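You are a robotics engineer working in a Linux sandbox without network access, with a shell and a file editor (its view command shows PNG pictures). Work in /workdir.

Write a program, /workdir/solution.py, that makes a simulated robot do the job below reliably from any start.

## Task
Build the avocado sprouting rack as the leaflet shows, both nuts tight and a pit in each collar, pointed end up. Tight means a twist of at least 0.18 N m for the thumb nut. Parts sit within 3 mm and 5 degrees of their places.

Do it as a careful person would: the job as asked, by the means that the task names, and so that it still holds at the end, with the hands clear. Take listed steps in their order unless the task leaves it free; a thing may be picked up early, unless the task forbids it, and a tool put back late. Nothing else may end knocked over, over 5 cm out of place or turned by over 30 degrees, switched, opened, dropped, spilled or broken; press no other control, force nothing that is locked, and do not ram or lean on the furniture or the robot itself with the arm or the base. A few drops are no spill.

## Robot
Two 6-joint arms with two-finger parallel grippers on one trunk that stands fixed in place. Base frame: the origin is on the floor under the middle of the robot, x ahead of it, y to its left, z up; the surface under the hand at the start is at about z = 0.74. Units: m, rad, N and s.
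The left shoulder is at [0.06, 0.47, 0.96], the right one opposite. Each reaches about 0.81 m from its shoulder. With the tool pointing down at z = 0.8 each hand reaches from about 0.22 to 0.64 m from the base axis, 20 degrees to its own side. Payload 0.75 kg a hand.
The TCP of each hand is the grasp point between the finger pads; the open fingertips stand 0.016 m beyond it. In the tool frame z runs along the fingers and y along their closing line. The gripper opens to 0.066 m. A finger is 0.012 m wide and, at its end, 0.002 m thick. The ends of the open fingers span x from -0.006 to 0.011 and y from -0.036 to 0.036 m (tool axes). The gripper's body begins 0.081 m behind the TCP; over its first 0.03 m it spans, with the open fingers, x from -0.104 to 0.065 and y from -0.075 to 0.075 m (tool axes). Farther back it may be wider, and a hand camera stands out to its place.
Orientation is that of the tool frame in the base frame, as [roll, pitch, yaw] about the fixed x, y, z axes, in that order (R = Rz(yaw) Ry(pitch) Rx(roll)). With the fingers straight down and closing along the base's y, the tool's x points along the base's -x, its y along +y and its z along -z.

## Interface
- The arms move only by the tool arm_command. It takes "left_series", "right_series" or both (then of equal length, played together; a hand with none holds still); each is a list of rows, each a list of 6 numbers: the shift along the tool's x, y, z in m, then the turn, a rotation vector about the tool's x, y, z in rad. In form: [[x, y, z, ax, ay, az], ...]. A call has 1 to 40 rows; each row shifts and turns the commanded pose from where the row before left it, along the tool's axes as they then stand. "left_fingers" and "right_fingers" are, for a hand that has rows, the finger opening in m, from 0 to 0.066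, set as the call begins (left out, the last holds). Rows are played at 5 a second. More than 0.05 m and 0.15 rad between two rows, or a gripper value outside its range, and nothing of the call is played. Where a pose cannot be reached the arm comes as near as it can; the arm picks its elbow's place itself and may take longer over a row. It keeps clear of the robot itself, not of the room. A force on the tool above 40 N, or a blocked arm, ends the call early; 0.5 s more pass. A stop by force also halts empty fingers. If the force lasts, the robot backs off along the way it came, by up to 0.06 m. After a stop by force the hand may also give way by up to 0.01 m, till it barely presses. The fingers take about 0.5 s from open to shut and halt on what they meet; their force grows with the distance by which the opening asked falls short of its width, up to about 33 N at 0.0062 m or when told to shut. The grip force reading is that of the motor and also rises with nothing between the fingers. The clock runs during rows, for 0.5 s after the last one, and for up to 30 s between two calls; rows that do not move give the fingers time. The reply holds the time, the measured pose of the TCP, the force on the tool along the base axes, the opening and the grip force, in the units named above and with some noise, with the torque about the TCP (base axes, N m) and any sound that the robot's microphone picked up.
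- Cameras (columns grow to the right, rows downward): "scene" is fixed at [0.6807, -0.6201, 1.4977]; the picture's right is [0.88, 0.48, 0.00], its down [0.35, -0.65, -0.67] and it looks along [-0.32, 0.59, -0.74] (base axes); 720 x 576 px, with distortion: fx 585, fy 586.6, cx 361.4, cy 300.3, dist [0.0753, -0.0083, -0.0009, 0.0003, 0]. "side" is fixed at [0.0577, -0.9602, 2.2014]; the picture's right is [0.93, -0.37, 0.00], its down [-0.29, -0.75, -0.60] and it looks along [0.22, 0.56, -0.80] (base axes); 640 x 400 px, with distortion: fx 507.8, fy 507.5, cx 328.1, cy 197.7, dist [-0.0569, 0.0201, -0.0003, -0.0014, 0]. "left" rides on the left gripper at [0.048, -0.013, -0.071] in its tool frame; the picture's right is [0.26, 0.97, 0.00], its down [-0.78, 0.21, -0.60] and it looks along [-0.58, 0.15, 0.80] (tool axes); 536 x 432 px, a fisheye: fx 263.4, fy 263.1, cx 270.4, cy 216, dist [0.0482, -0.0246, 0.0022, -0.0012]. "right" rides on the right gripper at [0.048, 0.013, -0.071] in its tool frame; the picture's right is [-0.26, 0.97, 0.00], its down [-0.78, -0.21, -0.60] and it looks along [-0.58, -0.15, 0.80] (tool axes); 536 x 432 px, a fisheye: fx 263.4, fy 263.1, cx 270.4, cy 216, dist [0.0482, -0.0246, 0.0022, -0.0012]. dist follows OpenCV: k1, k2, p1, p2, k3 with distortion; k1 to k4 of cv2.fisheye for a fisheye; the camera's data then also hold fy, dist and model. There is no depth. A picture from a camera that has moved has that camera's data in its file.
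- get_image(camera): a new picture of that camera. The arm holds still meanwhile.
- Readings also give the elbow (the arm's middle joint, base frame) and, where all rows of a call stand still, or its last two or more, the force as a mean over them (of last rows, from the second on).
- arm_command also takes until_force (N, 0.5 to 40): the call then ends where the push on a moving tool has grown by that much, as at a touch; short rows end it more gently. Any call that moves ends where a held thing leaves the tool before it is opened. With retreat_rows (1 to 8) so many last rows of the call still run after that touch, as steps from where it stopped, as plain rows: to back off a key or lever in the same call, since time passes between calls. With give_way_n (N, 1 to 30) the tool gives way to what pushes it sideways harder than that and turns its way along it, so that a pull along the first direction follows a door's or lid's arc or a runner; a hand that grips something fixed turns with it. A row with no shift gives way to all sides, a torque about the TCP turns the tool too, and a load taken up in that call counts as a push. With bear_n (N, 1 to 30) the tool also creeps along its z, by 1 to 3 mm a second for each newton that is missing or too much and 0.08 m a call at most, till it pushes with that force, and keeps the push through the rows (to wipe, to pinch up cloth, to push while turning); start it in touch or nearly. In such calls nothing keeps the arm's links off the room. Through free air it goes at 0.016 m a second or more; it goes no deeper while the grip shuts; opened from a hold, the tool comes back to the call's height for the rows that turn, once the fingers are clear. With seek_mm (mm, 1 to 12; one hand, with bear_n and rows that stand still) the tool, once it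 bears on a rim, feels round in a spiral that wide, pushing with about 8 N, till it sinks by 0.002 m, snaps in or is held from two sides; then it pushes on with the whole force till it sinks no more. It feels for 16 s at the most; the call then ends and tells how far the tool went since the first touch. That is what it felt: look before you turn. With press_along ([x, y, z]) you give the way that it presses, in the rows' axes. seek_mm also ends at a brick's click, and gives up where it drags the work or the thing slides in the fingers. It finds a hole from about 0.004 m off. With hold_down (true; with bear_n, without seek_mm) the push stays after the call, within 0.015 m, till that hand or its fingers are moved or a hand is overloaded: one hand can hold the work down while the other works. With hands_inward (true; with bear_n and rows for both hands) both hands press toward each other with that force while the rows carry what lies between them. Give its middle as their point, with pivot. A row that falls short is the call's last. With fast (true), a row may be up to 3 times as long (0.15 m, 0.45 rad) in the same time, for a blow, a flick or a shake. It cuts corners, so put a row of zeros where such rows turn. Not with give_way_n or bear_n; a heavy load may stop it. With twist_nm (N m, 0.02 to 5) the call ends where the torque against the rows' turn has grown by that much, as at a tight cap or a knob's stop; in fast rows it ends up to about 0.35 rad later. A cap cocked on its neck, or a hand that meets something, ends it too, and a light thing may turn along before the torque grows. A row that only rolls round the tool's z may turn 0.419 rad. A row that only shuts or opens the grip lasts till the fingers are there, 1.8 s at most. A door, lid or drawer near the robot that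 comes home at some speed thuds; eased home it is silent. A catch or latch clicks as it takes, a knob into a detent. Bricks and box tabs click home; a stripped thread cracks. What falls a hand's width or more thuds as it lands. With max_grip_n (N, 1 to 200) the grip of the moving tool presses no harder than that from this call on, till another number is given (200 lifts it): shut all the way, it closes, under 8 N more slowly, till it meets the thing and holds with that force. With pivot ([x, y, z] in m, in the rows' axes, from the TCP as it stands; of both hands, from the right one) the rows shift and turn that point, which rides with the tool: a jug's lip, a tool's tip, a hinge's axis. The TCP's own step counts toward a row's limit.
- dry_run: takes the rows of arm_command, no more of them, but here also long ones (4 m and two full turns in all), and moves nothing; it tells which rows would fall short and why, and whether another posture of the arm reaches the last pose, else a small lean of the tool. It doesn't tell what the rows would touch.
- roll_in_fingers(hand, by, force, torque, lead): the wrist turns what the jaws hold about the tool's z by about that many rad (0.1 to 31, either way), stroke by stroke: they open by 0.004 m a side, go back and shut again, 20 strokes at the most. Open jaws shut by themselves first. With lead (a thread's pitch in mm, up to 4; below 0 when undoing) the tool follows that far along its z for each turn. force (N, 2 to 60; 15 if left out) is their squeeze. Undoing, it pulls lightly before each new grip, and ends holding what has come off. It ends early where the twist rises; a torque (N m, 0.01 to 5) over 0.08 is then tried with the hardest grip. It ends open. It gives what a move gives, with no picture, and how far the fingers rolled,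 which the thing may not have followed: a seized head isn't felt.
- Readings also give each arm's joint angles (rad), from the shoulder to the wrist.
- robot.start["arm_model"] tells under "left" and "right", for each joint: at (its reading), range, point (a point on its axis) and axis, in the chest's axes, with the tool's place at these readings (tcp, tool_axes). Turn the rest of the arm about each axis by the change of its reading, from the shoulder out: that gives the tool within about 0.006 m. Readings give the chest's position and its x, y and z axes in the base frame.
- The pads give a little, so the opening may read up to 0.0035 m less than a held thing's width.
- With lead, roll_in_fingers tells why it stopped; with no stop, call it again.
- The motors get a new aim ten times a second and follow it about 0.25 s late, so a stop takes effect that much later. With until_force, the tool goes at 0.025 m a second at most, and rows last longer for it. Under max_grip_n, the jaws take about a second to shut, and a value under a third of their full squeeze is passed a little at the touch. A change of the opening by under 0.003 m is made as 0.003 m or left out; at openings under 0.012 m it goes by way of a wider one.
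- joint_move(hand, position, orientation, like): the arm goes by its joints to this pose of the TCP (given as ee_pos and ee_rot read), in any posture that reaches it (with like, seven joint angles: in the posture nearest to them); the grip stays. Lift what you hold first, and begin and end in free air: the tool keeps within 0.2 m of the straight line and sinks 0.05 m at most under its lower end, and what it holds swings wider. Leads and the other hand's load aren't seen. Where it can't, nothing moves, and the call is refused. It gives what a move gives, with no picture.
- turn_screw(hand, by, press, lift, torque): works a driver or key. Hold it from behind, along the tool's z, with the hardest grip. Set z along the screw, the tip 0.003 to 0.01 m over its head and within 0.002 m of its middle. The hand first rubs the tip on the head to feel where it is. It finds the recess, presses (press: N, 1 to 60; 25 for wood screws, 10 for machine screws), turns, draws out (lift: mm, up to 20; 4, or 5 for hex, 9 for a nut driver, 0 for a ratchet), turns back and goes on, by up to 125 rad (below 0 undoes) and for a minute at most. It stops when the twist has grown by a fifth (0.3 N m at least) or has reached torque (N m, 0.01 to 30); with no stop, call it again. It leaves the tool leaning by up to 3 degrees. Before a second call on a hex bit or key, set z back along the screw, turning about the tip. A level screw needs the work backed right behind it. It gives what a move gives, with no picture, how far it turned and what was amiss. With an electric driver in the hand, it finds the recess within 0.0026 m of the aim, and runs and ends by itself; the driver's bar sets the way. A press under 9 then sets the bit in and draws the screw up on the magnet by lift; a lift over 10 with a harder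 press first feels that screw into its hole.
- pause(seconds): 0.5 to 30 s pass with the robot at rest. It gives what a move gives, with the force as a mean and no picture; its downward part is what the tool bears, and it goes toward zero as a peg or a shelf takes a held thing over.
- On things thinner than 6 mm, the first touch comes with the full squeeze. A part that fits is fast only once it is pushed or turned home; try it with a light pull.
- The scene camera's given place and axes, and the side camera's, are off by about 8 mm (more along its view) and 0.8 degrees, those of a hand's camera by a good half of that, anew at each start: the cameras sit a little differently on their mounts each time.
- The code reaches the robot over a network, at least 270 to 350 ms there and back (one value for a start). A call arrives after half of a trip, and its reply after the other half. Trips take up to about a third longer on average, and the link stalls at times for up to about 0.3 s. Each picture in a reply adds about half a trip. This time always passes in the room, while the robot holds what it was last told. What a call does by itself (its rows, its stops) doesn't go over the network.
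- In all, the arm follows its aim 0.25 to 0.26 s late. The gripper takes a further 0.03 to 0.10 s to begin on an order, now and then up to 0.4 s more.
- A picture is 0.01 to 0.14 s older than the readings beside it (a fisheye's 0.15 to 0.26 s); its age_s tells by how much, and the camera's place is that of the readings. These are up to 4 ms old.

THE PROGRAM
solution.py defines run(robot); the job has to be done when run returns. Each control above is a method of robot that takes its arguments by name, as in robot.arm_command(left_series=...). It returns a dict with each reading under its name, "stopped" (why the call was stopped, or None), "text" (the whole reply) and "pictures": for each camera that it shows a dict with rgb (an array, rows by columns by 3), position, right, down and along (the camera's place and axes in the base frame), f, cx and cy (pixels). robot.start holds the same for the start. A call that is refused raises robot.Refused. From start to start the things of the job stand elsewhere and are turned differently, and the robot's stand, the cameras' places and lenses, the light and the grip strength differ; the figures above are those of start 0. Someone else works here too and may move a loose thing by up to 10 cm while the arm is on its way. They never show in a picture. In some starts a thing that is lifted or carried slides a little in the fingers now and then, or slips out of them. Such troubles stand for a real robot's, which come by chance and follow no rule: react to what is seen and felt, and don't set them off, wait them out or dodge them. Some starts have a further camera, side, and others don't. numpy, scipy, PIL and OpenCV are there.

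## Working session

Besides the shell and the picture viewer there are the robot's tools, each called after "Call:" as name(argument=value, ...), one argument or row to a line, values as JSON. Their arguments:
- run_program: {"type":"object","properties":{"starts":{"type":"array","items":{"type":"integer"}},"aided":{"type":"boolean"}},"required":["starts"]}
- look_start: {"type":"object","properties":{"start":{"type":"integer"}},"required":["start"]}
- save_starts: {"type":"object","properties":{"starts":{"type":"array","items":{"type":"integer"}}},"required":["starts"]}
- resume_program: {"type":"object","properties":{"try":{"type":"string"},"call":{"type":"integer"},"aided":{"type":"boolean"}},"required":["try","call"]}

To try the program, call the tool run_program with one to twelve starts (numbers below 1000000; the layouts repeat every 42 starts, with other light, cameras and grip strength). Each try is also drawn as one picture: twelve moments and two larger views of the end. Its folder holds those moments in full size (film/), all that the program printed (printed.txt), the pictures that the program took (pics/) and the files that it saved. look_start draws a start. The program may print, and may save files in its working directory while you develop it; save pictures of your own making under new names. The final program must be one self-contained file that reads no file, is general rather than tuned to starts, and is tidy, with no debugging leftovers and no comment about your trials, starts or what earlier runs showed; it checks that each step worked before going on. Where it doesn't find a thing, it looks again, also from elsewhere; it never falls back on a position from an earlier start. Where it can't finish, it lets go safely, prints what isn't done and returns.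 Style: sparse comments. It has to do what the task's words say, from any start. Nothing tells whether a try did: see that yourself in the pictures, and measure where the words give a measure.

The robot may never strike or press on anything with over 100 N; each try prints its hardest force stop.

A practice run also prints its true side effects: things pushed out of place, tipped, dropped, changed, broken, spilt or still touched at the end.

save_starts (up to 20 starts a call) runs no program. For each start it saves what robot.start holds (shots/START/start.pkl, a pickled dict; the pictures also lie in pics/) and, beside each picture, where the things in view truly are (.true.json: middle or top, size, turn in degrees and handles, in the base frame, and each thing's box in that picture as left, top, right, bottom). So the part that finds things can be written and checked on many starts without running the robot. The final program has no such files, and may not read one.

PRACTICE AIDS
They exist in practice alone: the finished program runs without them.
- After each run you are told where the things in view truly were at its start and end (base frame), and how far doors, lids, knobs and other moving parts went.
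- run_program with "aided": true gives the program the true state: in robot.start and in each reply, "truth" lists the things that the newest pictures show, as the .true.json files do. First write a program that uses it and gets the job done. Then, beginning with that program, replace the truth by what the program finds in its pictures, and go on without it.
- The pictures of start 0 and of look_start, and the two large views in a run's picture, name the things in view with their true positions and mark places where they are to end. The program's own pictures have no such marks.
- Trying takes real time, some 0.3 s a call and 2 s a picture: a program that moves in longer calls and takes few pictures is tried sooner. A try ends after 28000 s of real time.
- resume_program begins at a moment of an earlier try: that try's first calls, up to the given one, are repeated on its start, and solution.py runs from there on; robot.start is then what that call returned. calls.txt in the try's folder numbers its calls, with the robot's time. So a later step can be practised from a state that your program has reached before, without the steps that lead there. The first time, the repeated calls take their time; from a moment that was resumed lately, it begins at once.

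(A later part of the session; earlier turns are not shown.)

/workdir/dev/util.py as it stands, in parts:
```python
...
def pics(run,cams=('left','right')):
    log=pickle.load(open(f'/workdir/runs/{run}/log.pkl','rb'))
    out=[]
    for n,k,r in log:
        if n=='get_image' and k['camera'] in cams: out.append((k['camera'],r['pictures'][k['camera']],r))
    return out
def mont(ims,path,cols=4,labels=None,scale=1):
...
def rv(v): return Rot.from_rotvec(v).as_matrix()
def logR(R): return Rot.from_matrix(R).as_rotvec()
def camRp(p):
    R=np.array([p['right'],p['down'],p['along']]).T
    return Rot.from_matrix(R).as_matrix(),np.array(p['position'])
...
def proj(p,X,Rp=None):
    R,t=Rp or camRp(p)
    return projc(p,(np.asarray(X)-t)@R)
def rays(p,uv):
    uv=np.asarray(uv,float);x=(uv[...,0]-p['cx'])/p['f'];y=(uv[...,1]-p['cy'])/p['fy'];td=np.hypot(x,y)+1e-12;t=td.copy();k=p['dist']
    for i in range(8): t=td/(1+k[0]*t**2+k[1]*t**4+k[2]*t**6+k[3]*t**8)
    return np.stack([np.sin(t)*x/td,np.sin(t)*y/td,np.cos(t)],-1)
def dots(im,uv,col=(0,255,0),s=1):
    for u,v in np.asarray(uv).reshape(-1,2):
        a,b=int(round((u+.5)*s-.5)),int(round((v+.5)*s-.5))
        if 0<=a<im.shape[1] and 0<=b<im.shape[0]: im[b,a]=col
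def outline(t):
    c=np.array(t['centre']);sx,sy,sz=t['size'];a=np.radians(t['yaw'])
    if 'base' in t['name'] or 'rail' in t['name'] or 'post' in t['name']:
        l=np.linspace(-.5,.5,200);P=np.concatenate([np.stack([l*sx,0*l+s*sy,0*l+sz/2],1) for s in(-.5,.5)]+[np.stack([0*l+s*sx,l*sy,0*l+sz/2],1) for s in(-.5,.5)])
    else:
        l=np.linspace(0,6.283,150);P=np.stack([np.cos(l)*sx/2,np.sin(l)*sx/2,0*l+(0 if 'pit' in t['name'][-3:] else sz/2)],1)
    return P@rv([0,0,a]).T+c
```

View /workdir/tmp/a.png

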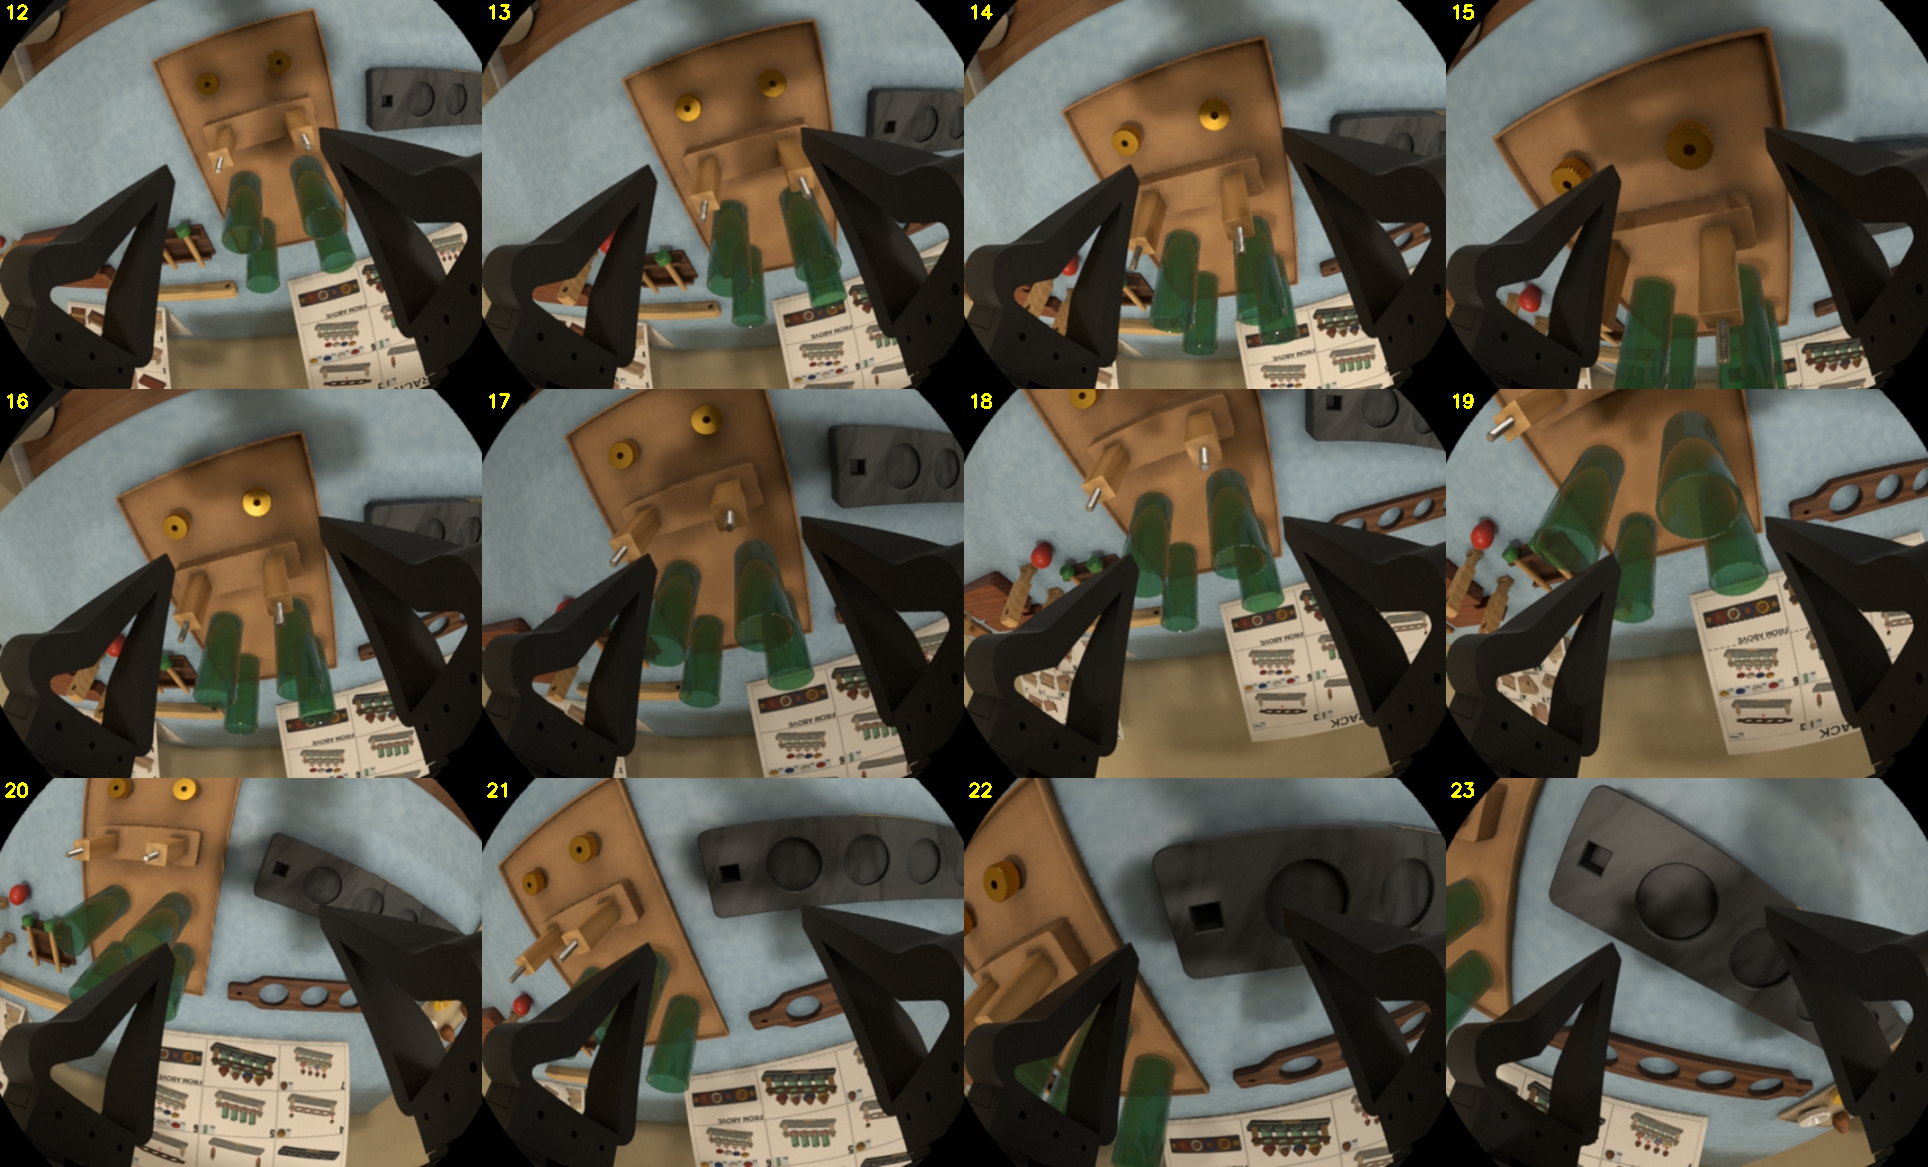

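```bash
cd /workdir/dev; python3 - <<'E'
import re
s=open('util.py').read()
s=s.replace("""    for n,k,r in log:
        if n=='get_image' and k['camera'] in cams: out.append((k['camera'],r['pictures'][k['camera']],r))""","""    for n,k,r in log:
        if 'left_ee_pos' in r: last=r
        if n=='get_image' and k['camera'] in cams: out.append((k['camera'],r['pictures'][k['camera']],{**last,**r}))""")
open('util.py','w').write(s)
E
python3 -c "
from util import *
P=pics('004_start0')
log=pickle.load(open('../runs/004_start0/log.pkl','rb'))
print(log[2][2].keys(),log[2][2]['text'][:300])
T=log[0][2]['truth']
ims=[]
for k in (12,24,29,32,len(P)-4,len(P)-3):
    c,p,r=P[k];im=p['rgb'].copy()
    for t in T: dots(im,proj(p,outline(t)))
    for s in(-1,1):
        R=Rot.from_euler('xyz',r[c+'_ee_rot']).as_matrix()
        cv2.circle(im,tuple(int(x) for x in proj(p,np.array(r[c+'_ee_pos'])+R@[0,s*.033,.016])),3,(255,0,0))
    Rc,tc=camRp(p);print(c,R.T@(tc-r[c+'_ee_pos']),(R.T@Rc).T.ravel())
    ims.append(im)
mont(ims,'../tmp/a.png',3,None,1.1)
"
```

```text
dict_keys(['stopped', 'text', 'taken', 'truth', 'pictures']) taken
right [ 0.0472  0.0129 -0.0704] [-0.2572  0.9664  0.0007 -0.776  -0.206  -0.5962 -0.576  -0.1539  0.8029]
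right [ 0.0473  0.0122 -0.0708] [-0.2567  0.9665  0.0012 -0.7769 -0.2056 -0.5951 -0.5749 -0.1536  0.8037]
right [ 0.047   0.0128 -0.0706] [-0.2569  0.9664  0.0018 -0.7766 -0.2053 -0.5956 -0.5753 -0.1544  0.8032]
left [ 0.0485 -0.0131 -0.0705] [ 0.2542  0.9671 -0.0002 -0.7766  0.204  -0.596  -0.5764  0.1517  0.803 ]
left [ 0.0488 -0.0133 -0.0705] [ 0.2554  0.9668 -0.     -0.7761  0.205  -0.5964 -0.5766  0.1523  0.8027]
left [ 0.0474 -0.0131 -0.0706] [ 0.2543  0.9671  0.002  -0.775   0.205  -0.5978 -0.5785  0.1504  0.8017]
```

View /workdir/tmp/a.png

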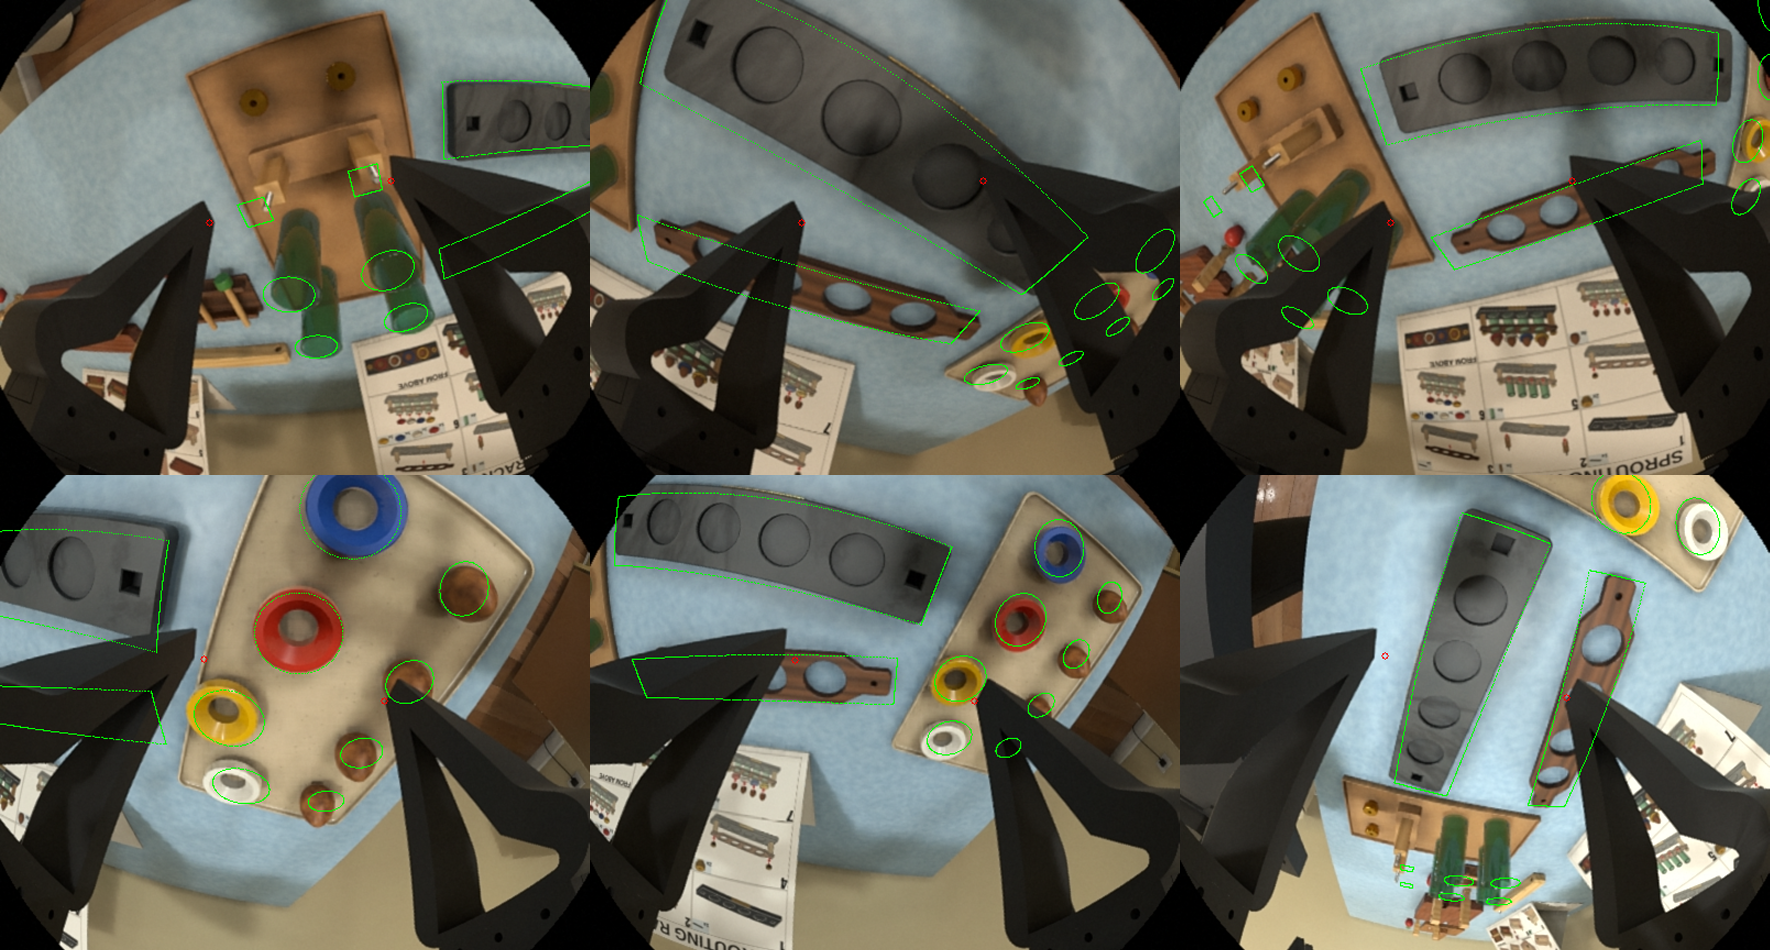

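```bash
cd /workdir/dev; python3 -c "
from util import *
P=pics('004_start0')
def crop(k,u,v,h=75,g=1):
    im=P[k][1]['rgb'];u=int(np.clip(u,h,536-h));v=int(np.clip(v,h,432-h))
    c=(255*(im[v-h:v+h,u-h:u+h]/255.)**g).astype(np.uint8)
    return cv2.resize(c,(450,450),interpolation=cv2.INTER_CUBIC)
ims=[crop(22,270,150,g=.6),crop(23,175,90,g=.6),crop(39,330,120,g=.6),crop(27,260,150,g=.7),
crop(15,270,160,40,.7),crop(15,140,195,40,.7),crop(22,45,115,40,.7),crop(15,305,320,90),
crop(17,275,130,50),crop(21,100,170,75),crop(33,260,180,80),crop(33,230,320,100)]
mont(ims,'../tmp/a.png',4)
"
```

```text
(no output)
```

View /workdir/tmp/a.png

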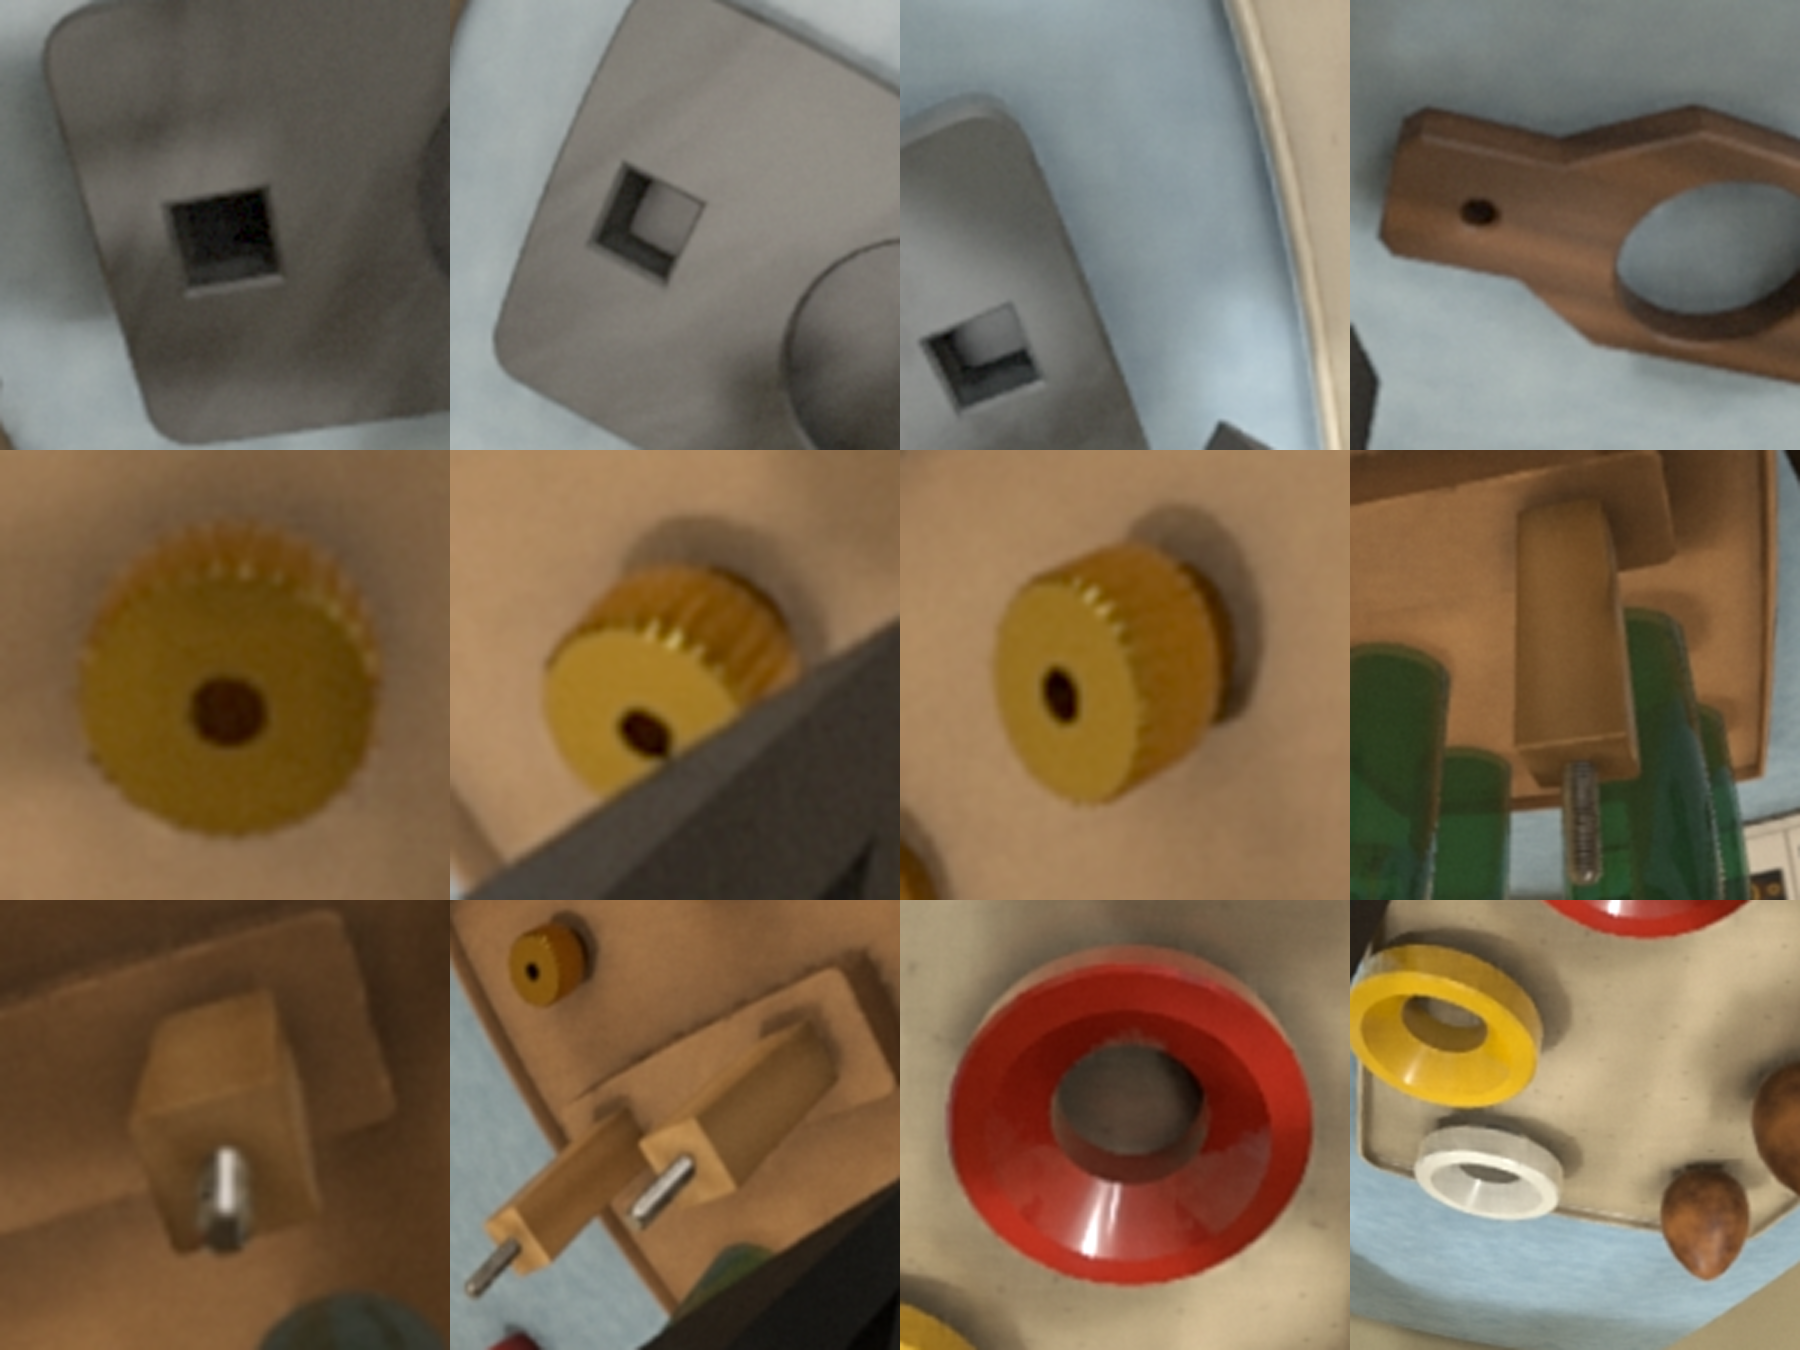

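```bash
cd /workdir/dev; cat > sfm.py <<'E'
from util import *
import sys,scipy.sparse as sp
from scipy.sparse.linalg import spsolve
def fingermask(P):
    out={}
    for c in('left','right'):
        A=np.array([p['rgb'].max(2) for cc,p,r in P if cc==c and r[c+'_grip_width']>.064])
        if len(A): out[c]=cv2.erode((np.percentile(A,85,axis=0)>55).astype(np.uint8),np.ones((13,13)))
    return out
def sfm(P):
    M=fingermask(P);sift=cv2.SIFT_create(contrastThreshold=.012,edgeThreshold=8)
    F=[]
    for c,p,r in P:
        g=cv2.cvtColor(p['rgb'],cv2.COLOR_RGB2GRAY);g=(255*(g/255.)**.7).astype(np.uint8)
        k,d=sift.detectAndCompute(g,M[c]);d=np.sqrt(d/(d.sum(1,keepdims=True)+1e-9))
        uv=np.array([x.pt for x in k])-.25
        F.append((uv,d,rays(p,uv)))
    C=[list(camRp(p)) for c,p,r in P];C0=[tuple(c) for c in C]
    par={}
    def find(a):
        while par.setdefault(a,a)!=a: par[a]=par[par[a]];a=par[a]
        return a
    for i in range(len(P)):
        for j in range(i):
            b=C[j][1]-C[i][1]
            if np.linalg.norm(b)>.3 or np.linalg.norm(b)<.01: continue
            S=F[i][1]@F[j][1].T;a=S.argmax(1);s=np.sort(S,1)[:,-2:];d=np.sqrt(np.maximum(2-2*s,0))
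            ok=(d[:,1]<.78*d[:,0])&(S.argmax(0)[a]==np.arange(len(a)))
            I=np.nonzero(ok)[0];J=a[I]
            if len(I)<15: continue
            ra,rb=F[i][2][I],F[j][2][J];n=np.cross(ra@C[i][0].T,b);n/=np.linalg.norm(n,axis=1)[:,None]
            ok=(abs((n*(rb@C[j][0].T)).sum(1))<.12)&(ra[:,2]>.3)&(rb[:,2]>.3)
            I,J,ra,rb=I[ok],J[ok],ra[ok],rb[ok]
            if len(I)<15: continue
            E,m=cv2.findEssentialMat(ra[:,:2]/ra[:,2:],rb[:,:2]/rb[:,2:],np.eye(3),cv2.RANSAC,.999,.004)
            if m is None or m.sum()<12: continue
            for x,y in zip(I[m.ravel()>0],J[m.ravel()>0]): par[find((i,x))]=find((j,y))
    tr={}
    for a in list(par): tr.setdefault(find(a),[]).append(a)
    X=[];obs=[]
    for t in tr.values():
        if len({a for a,b in t})!=len(t) or len(t)<3: continue
        D=np.array([C[i][0]@F[i][2][k] for i,k in t]);O=np.array([C[i][1] for i,k in t])
        A=np.eye(3)-D[:,:,None]*D[:,None];
        if np.linalg.eigvalsh(A.sum(0))[0]<.01: continue
        x=np.linalg.solve(A.sum(0),np.einsum('nij,nj->i',A,O))
        if (((x-O)*D).sum(1)<.04).any() or x[2]<.65: continue
        for i,k in t: obs.append((i,len(X),*F[i][2][k]))
        X.append(x)
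    X=np.array(X);obs=np.array(obs);ci=obs[:,0].astype(int);pi=obs[:,1].astype(int);ray=obs[:,2:]
    e1=np.cross(ray,[0,1,0]);e1/=np.linalg.norm(e1,axis=1)[:,None];B=np.stack([e1,np.cross(ray,e1)],1)
    n=len(P)
    for it in range(40):
        R=np.array([c[0] for c in C])[ci];t=np.array([c[1] for c in C])[ci]
        d=X[pi]-t;L=np.linalg.norm(d,axis=1)[:,None];u=d/L
        Bw=np.einsum('nij,nkj->nki',R,B)*263
        res=np.einsum('nki,ni->nk',Bw,u);Jx=Bw/L[:,None];Jw=np.cross(Bw,u[:,None])
        sc=max(.5,20*.75**it);w=1/np.sqrt(1+(res**2).sum(1)/sc**2)/.5
        rows=np.repeat(np.arange(2*len(ci)),9);cols=np.repeat(np.concatenate([6*ci[:,None]+np.arange(6),6*n+3*pi[:,None]+np.arange(3)],1),2,0).ravel()
        J=sp.csr_matrix(((np.concatenate([-Jx,Jw,Jx],2)*w[:,None,None]).ravel(),(rows,cols)),shape=(2*len(ci),6*n+3*len(X)))
        pw=np.concatenate([np.tile([1/.01]*3+[1/.05]*3,n)**2,np.ones(3*len(X))*10]);p0=np.concatenate([np.concatenate([c[1]-c0[1],logR(c[0]@c0[0].T)]) for c,c0 in zip(C,C0)]+[np.zeros(3*len(X))])
        dx=-spsolve((J.T@J+sp.diags(pw)).tocsc(),J.T@(res*w[:,None]).ravel()+pw*p0)
        for i in range(n): C[i]=[rv(dx[6*i+3:6*i+6])@C[i][0],C[i][1]+dx[6*i:6*i+3]]
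        X+=dx[6*n:].reshape(-1,3)
    e=np.linalg.norm(res,axis=1);print(len(X),len(obs),np.median(e),np.bincount(ci[e<1],minlength=n))
    return C,X
if __name__=='__main__':
    P=pics(sys.argv[1])[int(sys.argv[2]):]
    C,X=sfm(P);pickle.dump((C,X),open(f'../runs/{sys.argv[1]}/sfm.pkl','wb'))
    for (c,p,r),(R,t) in zip(P,C):
        R0,t0=camRp(p);print(c,t0,(1000*(t-t0)).round(1),np.degrees(logR(R@R0.T)).round(2),r[c+'_joint angles'])
E
time python3 sfm.py 004_start0 10
```

```text
/workdir/dev/sfm.py:55: RuntimeWarning: invalid value encountered in divide
  d=X[pi]-t;L=np.linalg.norm(d,axis=1)[:,None];u=d/L
/workdir/dev/sfm.py:57: RuntimeWarning: divide by zero encountered in divide
  res=np.einsum('nki,ni->nk',Bw,u);Jx=Bw/L[:,None];Jw=np.cross(Bw,u[:,None])
/workdir/dev/sfm.py:62: MatrixRankWarning: Matrix is exactly singular
  dx=-spsolve((J.T@J+sp.diags(pw)).tocsc(),J.T@(res*w[:,None]).ravel()+pw*p0)
numpy/linalg/_linalg.py:2431: RuntimeWarning: invalid value encountered in det
  r = _umath_linalg.det(a, signature=signature)
Traceback (most recent call last):
  File "/workdir/dev/sfm.py", line 69, in <module>
    C,X=sfm(P);pickle.dump((C,X),open(f'../runs/{sys.argv[1]}/sfm.pkl','wb'))
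        ~~~^^^
  File "/workdir/dev/sfm.py", line 61, in sfm
    pw=np.concatenate([np.tile([1/.01]*3+[1/.05]*3,n)**2,np.ones(3*len(X))*10]);p0=np.concatenate([np.concatenate([c[1]-c0[1],logR(c[0]@c0[0].T)]) for c,c0 in zip(C,C0)]+[np.zeros(3*len(X))])
                                                                                                                              ~~~~^^^^^^^^^^^^^^
  File "/workdir/dev/util.py", line 21, in logR
    def logR(R): return Rot.from_matrix(R).as_rotvec()
                        ~~~~~~~~~~~~~~~^^^
  File "scipy/spatial/transform/_rotation.pyx", line 1159, in scipy.spatial.transform._rotation.Rotation.from_matrix
numpy.linalg.LinAlgError: SVD did not converge

real	0m13.902s
user	0m17.199s
sys	0m1.479s
```

```bash
cd /workdir/dev; python3 - <<'E'
s=open('sfm.py').read()
s=s.replace("X+=dx[6*n:].reshape(-1,3)","dX=dx[6*n:].reshape(-1,3);X+=dX/np.maximum(1,np.linalg.norm(dX,axis=1)/.02)[:,None]")
s=s.replace("/sc**2)/.5","/sc**2)/sc*(L[:,0]>.04)*((u*np.einsum('nij,nj->ni',R,ray)).sum(1)>.9)")
s=s.replace("np.ones(3*len(X))*10","np.ones(3*len(X))*300")
open('sfm.py','w').write(s)
E
time python3 sfm.py 004_start0 10
```

```text
781 4028 0.18673059135213282 [234  88 142 122 104  39 126 117 172 135 199 160  50  39  49 135 167  78  74 281 174  20  43  15  37  13  14  57 135  73 185 201  91  58   8  15]
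right [ 0.276  -0.1309  1.1024] [  4.4   2.2 -10.1] [-1.4  -0.44 -0.55] [0.892, 0.216, 0.0, 1.386, 0.002, 1.562, 0.887]
left [0.2668 0.1489 1.109 ] [ 5.4 -9.2 -8.1] [0.45 0.17 1.58] [0.878, 0.148, 0.0, 1.456, -0.002, 1.559, 0.874]
right [ 0.3137 -0.3164  1.0222] [-0.9 15.3 -6.5] [-0.7   0.82 -0.03] [0.435, -0.017, 0.0, 1.963, 0.009, 1.204, 0.431]
right [ 0.2924 -0.3195  0.974 ] [ 0.5 17.1 -3.6] [-0.75  0.82  0.08] [0.456, -0.017, 0.0, 2.14, 0.003, 1.005, 0.456]
right [ 0.2811 -0.2787  0.9411] [ 2.3 14.6 -1.2] [-0.91  0.53  0.15] [0.586, 0.084, 0.0, 2.145, 0.003, 0.908, 0.578]
right [ 0.2849 -0.2761  0.8717] [ 2.9 16.3  3.4] [-0.93  0.58  0.34] [0.59, 0.269, 0.0, 2.189, -0.009, 0.684, 0.593]
right [ 0.2804 -0.2783  0.962 ] [ 2.3 14.4 -3.3] [-0.94  0.46  0.09] [0.59, 0.052, 0.0, 2.105, -0.002, 1.011, 0.593]
right [ 0.3511 -0.2754  0.9654] [-2.9 13.4 -2.2] [-0.8   0.69  0.07] [0.492, 0.209, 0.0, 1.871, 0.005, 1.052, 0.49]
right [ 0.3366 -0.2774  0.9668] [-2.  13.1 -3.8] [-1.04  0.18 -0.36] [0.576, 0.042, 0.0, 2.061, -0.272, 0.766, 0.747]
right [ 0.4061 -0.2757  0.9491] [-6.6 14.5 -1.8] [-0.97  0.43 -0.46] [0.482, 0.246, 0.0, 1.847, -0.229, 0.749, 0.616]
right [ 0.3583 -0.2171  1.0241] [-2.4  8.8 -4.7] [-1.12  0.25 -0.25] [0.653, 0.295, 0.0, 1.536, 0.005, 1.306, 0.141]
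right [ 0.3525 -0.1557  0.9534] [-0.3  5.   0.2] [-1.25  0.03 -0.04] [0.73, 0.436, 0.0, 1.559, -0.01, 1.141, 0.721]
right [ 0.3512 -0.155   0.8711] [-0.8  7.5  5.6] [-1.24  0.06  0.03] [0.73, 0.572, 0.0, 1.637, -0.002, 0.927, 0.73]
right [ 0.3578 -0.1297  0.8864] [1.1 5.8 7.7] [-1.35  0.24 -0.05] [0.817, 0.684, 0.0, 1.374, 0.012, 1.101, 0.042]
right [ 0.3594 -0.052   0.9274] [1.1 0.5 5. ] [-1.51 -0.33 -0.55] [0.915, 0.853, 0.0, 0.906, -0.002, 1.388, 0.119]
right [ 0.346  -0.0689  0.9921] [ 0.4 -0.1 -0.7] [-1.4  -0.27 -0.48] [0.929, 0.517, 0.0, 1.262, -0.059, 1.037, 0.161]
right [ 0.436  -0.1394  0.9578] [-6.5  4.5  1.7] [-1.19  0.5  -0.12] [0.695, 0.571, 0.0, 1.286, 0.049, 0.923, -0.11]
right [ 0.5017 -0.209   0.8705] [-11.4  11.3   5.8] [-0.68  0.71  0.15] [0.508, 0.747, 0.0, 1.276, 0.145, 0.792, -0.36]
right [ 0.4366 -0.0804  0.8687] [-5.5  2.8  6.6] [-1.28  0.29 -0.08] [0.784, 0.731, 0.0, 1.328, -0.019, 0.494, 0.002]
right [ 0.3715 -0.081   1.0254] [-0.9  0.2 -2.5] [-1.42 -0.18 -0.67] [0.82, 0.614, 0.0, 1.004, -0.04, 1.531, 0.812]
right [ 0.2581 -0.2841  1.0818] [  2.4  12.5 -11.9] [-1.09  0.27 -0.32] [0.609, -0.19, 0.0, 1.943, 0.009, 1.368, 0.625]
left [0.3499 0.2688 1.0205] [  2.6 -13.1  -3.3] [-0.12 -0.48  1.46] [0.504, 0.154, 0.0, 1.751, 0.007, 1.246, 0.499]
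left [0.3531 0.2246 0.9359] [  3.5 -11.6   2.2] [ 0.28 -0.24  1.77] [0.599, 0.337, 0.0, 1.787, -0.007, 0.998, 0.6]
left [0.3639 0.2274 0.8658] [  4.4 -10.2   6.8] [0.52 0.04 1.77] [0.578, 0.508, 0.0, 1.784, -0.007, 0.869, 0.579]
left [0.3723 0.2269 0.9192] [  2.4 -11.9   3.2] [ 0.42 -0.34  1.87] [0.567, 0.422, 0.0, 1.716, 0.002, 1.021, 0.564]
left [0.386  0.3057 0.9067] [  2.9 -15.4   4.8] [-0.07 -0.6   1.74] [0.38, 0.372, 0.0, 1.852, 0.009, 0.911, 0.379]
left [0.3534 0.309  0.8889] [  5.6 -13.2  10.7] [-1.17 -0.61  1.64] [0.499, 0.159, 0.0, 2.246, -0.773, 0.356, 1.182]
left [0.4282 0.2713 0.9306] [  0.8 -18.2   5.2] [-0.36  0.03  1.75] [0.457, 0.36, 0.0, 1.745, 0.065, 0.688, -0.117]
left [0.3586 0.1578 0.9517] [  0.3 -12.2   0.7] [0.39 0.04 1.88] [0.778, 0.52, 0.0, 1.424, -0.005, 1.199, -0.007]
left [0.3604 0.1538 0.8844] [  1.6 -11.1   3.6] [ 0.29 -0.07  1.97] [0.78, 0.63, 0.0, 1.475, -0.002, 1.026, -0.005]
left [0.337  0.0704 0.9311] [ 2.2 -7.2  0.9] [0.03 0.43 1.87] [0.937, 0.572, 0.0, 1.379, -0.065, 0.892, 0.18]
left [0.4421 0.1375 0.9614] [ -4.  -12.6   2.5] [-0.18  0.54  1.64] [0.686, 0.583, 0.0, 1.253, 0.059, 0.93, -0.12]
left [0.3742 0.0859 1.0219] [-1.4 -4.9 -4. ] [0.33 0.03 1.63] [0.803, 0.614, 0.0, 1.021, -0.026, 1.522, 0.801]
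left [0.4045 0.1434 1.0203] [ -6.5 -13.9  -4. ] [0.51 0.05 1.66] [0.801, 0.616, 0.0, 1.026, 0.026, 1.525, -0.768]
left [0.4099 0.0496 1.0174] [-5.7  0.3 -2.8] [0.25 0.17 1.79] [0.799, 0.641, 0.0, 0.986, -0.014, 1.562, 1.836]
left [0.2571 0.2853 1.076 ] [  8.7 -15.   -1.9] [0.09 0.42 1.62] [0.597, -0.175, 0.0, 1.953, 0.028, 1.37, 0.606]
real	0m27.735s
user	0m30.806s
sys	0m1.734s
```

```bash
cd /workdir/dev; cat > kinfit.py <<'E'
from util import *
from scipy.optimize import least_squares
import sys
def Ry(a): c,s=np.cos(a),np.sin(a);return np.array([[c,0,s],[0,1,0],[-s,0,c]])
def Rz(a): c,s=np.cos(a),np.sin(a);return np.array([[c,-s,0],[s,c,0],[0,0,1]])
SG={'right':1,'left':-1}
def q6(h,q): s=SG[h];return np.array([s*q[0],q[1],q[3],s*q[4],q[5],s*q[6]])
def fk(h,q,full=False):
    S=np.array([.06,-.47*SG[h],.96]);R0=Rz(q[0]);R1=R0@Ry(q[1]);E=S+R1@[.06,0,.3];R2=R1@Ry(q[2]);W=E+R2@[0,0,.3]
    R3=R2@Rz(q[3]);R4=R3@Ry(q[4]);R5=R4@Rz(q[5]);T=W+R5@[0,0,.1997]
    if not full: return R5,T
    return R5,T,np.array([S,S,E,W,W,W]),np.array([R0[:,2],R1[:,1],R2[:,1],R3[:,2],R4[:,1],R5[:,2]])
def grav(h,q):
    R,T,O,A=fk(h,q,True)
    M=[(1,.8,O[1]*.3+O[2]*.7),(2,.75,O[2]*.4+O[3]*.6),(5,.8,O[3]+R@[-.01,0,.085])]
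    return np.array([sum(m*A[j]@np.cross(c-O[j],[0,0,-9.81]) for k,m,c in M if k>=j) for j in range(6)])
def ik(h,R,T,q0):
    q=q0.copy()
    for i in range(3):
        r,t,O,A=fk(h,q,True);J=np.vstack([np.cross(A,t-O).T,A.T*.2]);e=np.r_[T-t,logR(R@r.T)*.2]
        q+=np.linalg.solve(J.T@J+1e-6*np.eye(6),J.T@e)
    return q
CAM={h:(Rot.from_matrix(np.array([[-.2565*s,.9666,0],[-.7763,-.2058*s,-.5958],[-.5759,-.1528*s,.8031]]).T).as_matrix(),np.array([.048,.013*s,-.071])) for h,s in SG.items()}
if __name__=='__main__':
    P=pics(sys.argv[1])[int(sys.argv[2]):];C,X=pickle.load(open(f'../runs/{sys.argv[1]}/sfm.pkl','rb'))
    for h in SG:
        Z=[]
        for c,p,r in P:
            if c==h:
                R,t=fk(h,q6(h,r[h+'_joint angles']));Rc,tc=camRp(p);Z.append(np.r_[R.T@(tc-t),logR(CAM[h][0].T@R.T@Rc),t-r[h+'_ee_pos']])
        print(h,np.median(Z,0).round(5),np.std(Z,0))
    D=[]
    for (c,p,r),(R,t) in zip(P,C):
        Rc,tc=camRp(p);Rt=Rc@CAM[c][0].T;q=ik(c,Rt,tc-Rt@CAM[c][1],q6(c,r[c+'_joint angles']));D.append((c,q,grav(c,q),R,t))
    def model(x,c,q,g):
        a=x[7:31] if c=='left' else x[31:]
        R,t=fk(c,q+a[:6]+a[6:12]*g+a[18:24]*np.tanh(g/.05))
        return R@rv(a[15:18])@CAM[c][0],t+R@(CAM[c][1]+a[12:15])
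    sig=np.r_[[1]*7,np.tile([.03]*6+[.001,.005,.01,.03,.03,.01]+[.005]*3+[.008]*3+[.003]*6,2)]
    def res(x,show=False):
        o=[]
        for c,q,g,R,t in D:
            Rm,tm=model(x,c,q,g);G=rv(x[:3]);c0=np.array([.4,0,.8])
            e=np.r_[(G@(t-c0)*(1+x[6])+c0+x[3:6]-tm)*1000,np.degrees(logR(G@R@Rm.T))]
            if show: print(c,e.round(2),g.round(2))
            o.append(e/[.5,.5,.5,.1,.1,.1])
        return np.r_[np.concatenate(o),x/sig]
    x=least_squares(res,np.zeros(55),loss='soft_l1',x_scale=sig).x
    res(x,True);print(x[:7]);print(x[7:31].reshape(4,6));print(x[31:].reshape(4,6))
    c0=np.array([.4,0,.8]);G=rv(x[:3]);f=lambda t:(t-c0)@G.T*(1+x[6])+c0+x[3:6]
    pickle.dump(([(G@R,f(t)) for R,t in C],f(X)),open(f'../runs/{sys.argv[1]}/sfm2.pkl','wb'))
E
python3 kinfit.py 004_start0 10
```

```text
right [ 0.0474  0.0124 -0.0705 -0.0011 -0.0011  0.0004  0.0003  0.0004 -0.0001] [0.0003 0.0003 0.0004 0.001  0.001  0.0013 0.0003 0.0003 0.0003]
left [ 0.0489 -0.0133 -0.0708 -0.0011 -0.0016 -0.0005  0.0003 -0.0002 -0.0002] [0.0005 0.0005 0.0004 0.0009 0.0007 0.0008 0.0003 0.0003 0.0003]
right [ 0.25 -0.18 -0.66  0.   -0.11  0.06] [ 0.    6.25  3.71  0.06  0.03 -0.  ]
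left [ 0.35 -0.41  0.2   0.17  0.16  0.03] [ 0.    5.84  3.71 -0.06  0.04  0.  ]
right [ 0.74 -0.3   0.46  0.23  0.09  0.11] [0.   4.62 3.48 0.03 0.07 0.  ]
right [0.39 0.56 0.75 0.1  0.12 0.02] [0.   4.35 3.21 0.03 0.08 0.  ]
right [ 0.27  0.24  0.41  0.01  0.06 -0.03] [0.   4.74 2.98 0.03 0.07 0.  ]
right [ 0.17  0.58  0.14 -0.2   0.08 -0.03] [ 0.    5.24  2.39  0.03  0.07 -0.  ]
right [ 0.29  0.51 -0.39  0.05  0.04  0.  ] [ 0.    4.68  3.11  0.04  0.05 -0.  ]
right [-0.32 -0.37 -0.06  0.13  0.05  0.06] [0.   5.8  3.29 0.03 0.07 0.  ]
right [-0.17 -0.1  -0.11  0.1  -0.08  0.03] [ 0.    4.93  3.42  0.14  0.22 -0.  ]
right [-0.36  1.09 -0.25  0.06 -0.1  -0.14] [0.   6.18 3.46 0.12 0.25 0.  ]
right [ 0.11 -0.24 -0.71  0.06 -0.09  0.05] [0.   6.65 3.64 0.01 0.08 0.  ]
right [ 0.01 -1.21 -0.22 -0.02 -0.08  0.08] [ 0.    7.17  3.41  0.05  0.06 -0.  ]
right [-1.45 -0.26 -0.16 -0.15 -0.12 -0.11] [ 0.    7.43  3.01  0.04  0.06 -0.  ]
right [ 0.61 -0.42  1.29 -0.15  0.19 -0.02] [ 0.    8.21  3.32 -0.    0.07  0.  ]
right [-0.18 -0.64 -0.11 -0.14 -0.09 -0.13] [ 0.    9.19  3.69  0.01  0.07 -0.  ]
right [-0.16  0.17  0.18 -0.04 -0.03 -0.02] [ 0.    8.04  3.89  0.04  0.29 -0.  ]
right [ 0.17 -0.18  0.96 -0.07  0.06  0.04] [ 0.    8.24  3.84 -0.03  0.31  0.  ]
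right [-0.49  0.31 -0.27  0.07 -0.17 -0.04] [ 0.    8.74  3.6  -0.08  0.28  0.  ]
right [-0.18  0.27  0.37 -0.13  0.02 -0.09] [ 0.    8.76  3.69  0.    0.44 -0.  ]
right [-0.34 -0.69 -0.07 -0.03 -0.03 -0.  ] [ 0.    8.32  3.72  0.08  0.05 -0.  ]
right [ 0.07  0.38 -0.55  0.11 -0.08  0.07] [0.   3.75 3.69 0.04 0.08 0.  ]
left [-0.58  2.5  -2.67 -0.31 -0.24 -0.28] [ 0.    5.7   3.54 -0.03  0.06 -0.  ]
left [-0.17  0.17 -0.82  0.06 -0.05 -0.1 ] [ 0.    6.42  3.2  -0.04  0.08 -0.  ]
left [ 0.84  0.65  0.29  0.16  0.26 -0.21] [ 0.    6.91  2.81 -0.03  0.05  0.  ]
left [-0.2  -0.19 -0.62  0.12 -0.14 -0.02] [ 0.    6.82  3.15 -0.03  0.06  0.  ]
left [-0.25  0.63 -1.2  -0.31 -0.28 -0.2 ] [ 0.    6.4   3.   -0.02  0.08 -0.  ]
left [-0.25  2.36  0.75 -0.49 -0.21 -0.04] [ 0.    5.02  2.82 -0.13  0.15 -0.  ]
left [ 0.56 -0.22 -1.21  0.01 -0.01 -0.07] [ 0.    6.81  3.47  0.03  0.3  -0.  ]
left [-0.52 -0.18  0.47 -0.02  0.04  0.07] [ 0.    7.66  3.5  -0.    0.08  0.  ]
left [ 0.24 -0.35 -0.32 -0.15 -0.06  0.05] [ 0.    7.9   3.24  0.    0.09 -0.  ]
left [ 0.22 -0.42 -0.67  0.    0.04  0.2 ] [ 0.    8.09  3.69 -0.04  0.27  0.  ]
left [-0.48 -0.38  0.35  0.1   0.07  0.04] [ 0.    8.32  3.87  0.04  0.32 -0.  ]
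left [-0.85 -0.32  0.52  0.04  0.03  0.05] [ 0.    8.29  3.72 -0.07  0.05  0.  ]
left [-0.1   0.58  0.17 -0.    0.03  0.08] [ 0.    8.3   3.71  0.07  0.04 -0.  ]
left [ 0.87 -1.16  1.67 -0.03  0.23  0.21] [ 0.    8.32  3.62 -0.08 -0.05  0.  ]
left [ 1.24  1.57  2.08 -0.05  0.62 -0.05] [ 0.    3.78  3.66 -0.03  0.06 -0.  ]
[-0.0167  0.0089 -0.0016  0.0016 -0.0082 -0.0091  0.0613]
[[-0.0094 -0.0032 -0.0064 -0.0135  0.0025 -0.0327]
 [-0.      0.0008 -0.0006  0.0052 -0.0087 -0.0003]
 [-0.0048  0.0025  0.0026  0.0005  0.0048 -0.0018]
 [ 0.     -0.     -0.0001 -0.0031 -0.0017 -0.0005]]
[[-0.0074 -0.0107  0.0025 -0.0225  0.0345  0.0049]
 [ 0.      0.0002  0.0022 -0.0008  0.0013 -0.    ]
 [-0.0007  0.0006 -0.0021 -0.0012 -0.0009  0.0003]
 [-0.     -0.0001  0.     -0.0011  0.     -0.0001]]
```

```bash
cd /workdir/dev
python3 -c "
from util import *
P=pics('004_start0')
f=lambda k:(255*np.clip(P[k][1]['rgb']/110.,0,1)**.8).astype(np.uint8)
ims=[f(k) for k in (0,4,8,31,7,9)]
mont(ims,'../tmp/a.png',3,[P[k][2][P[k][0]+'_grip_width'] for k in (0,4,8,31,7,9)],1.15)
"
```

```text
(no output)
```

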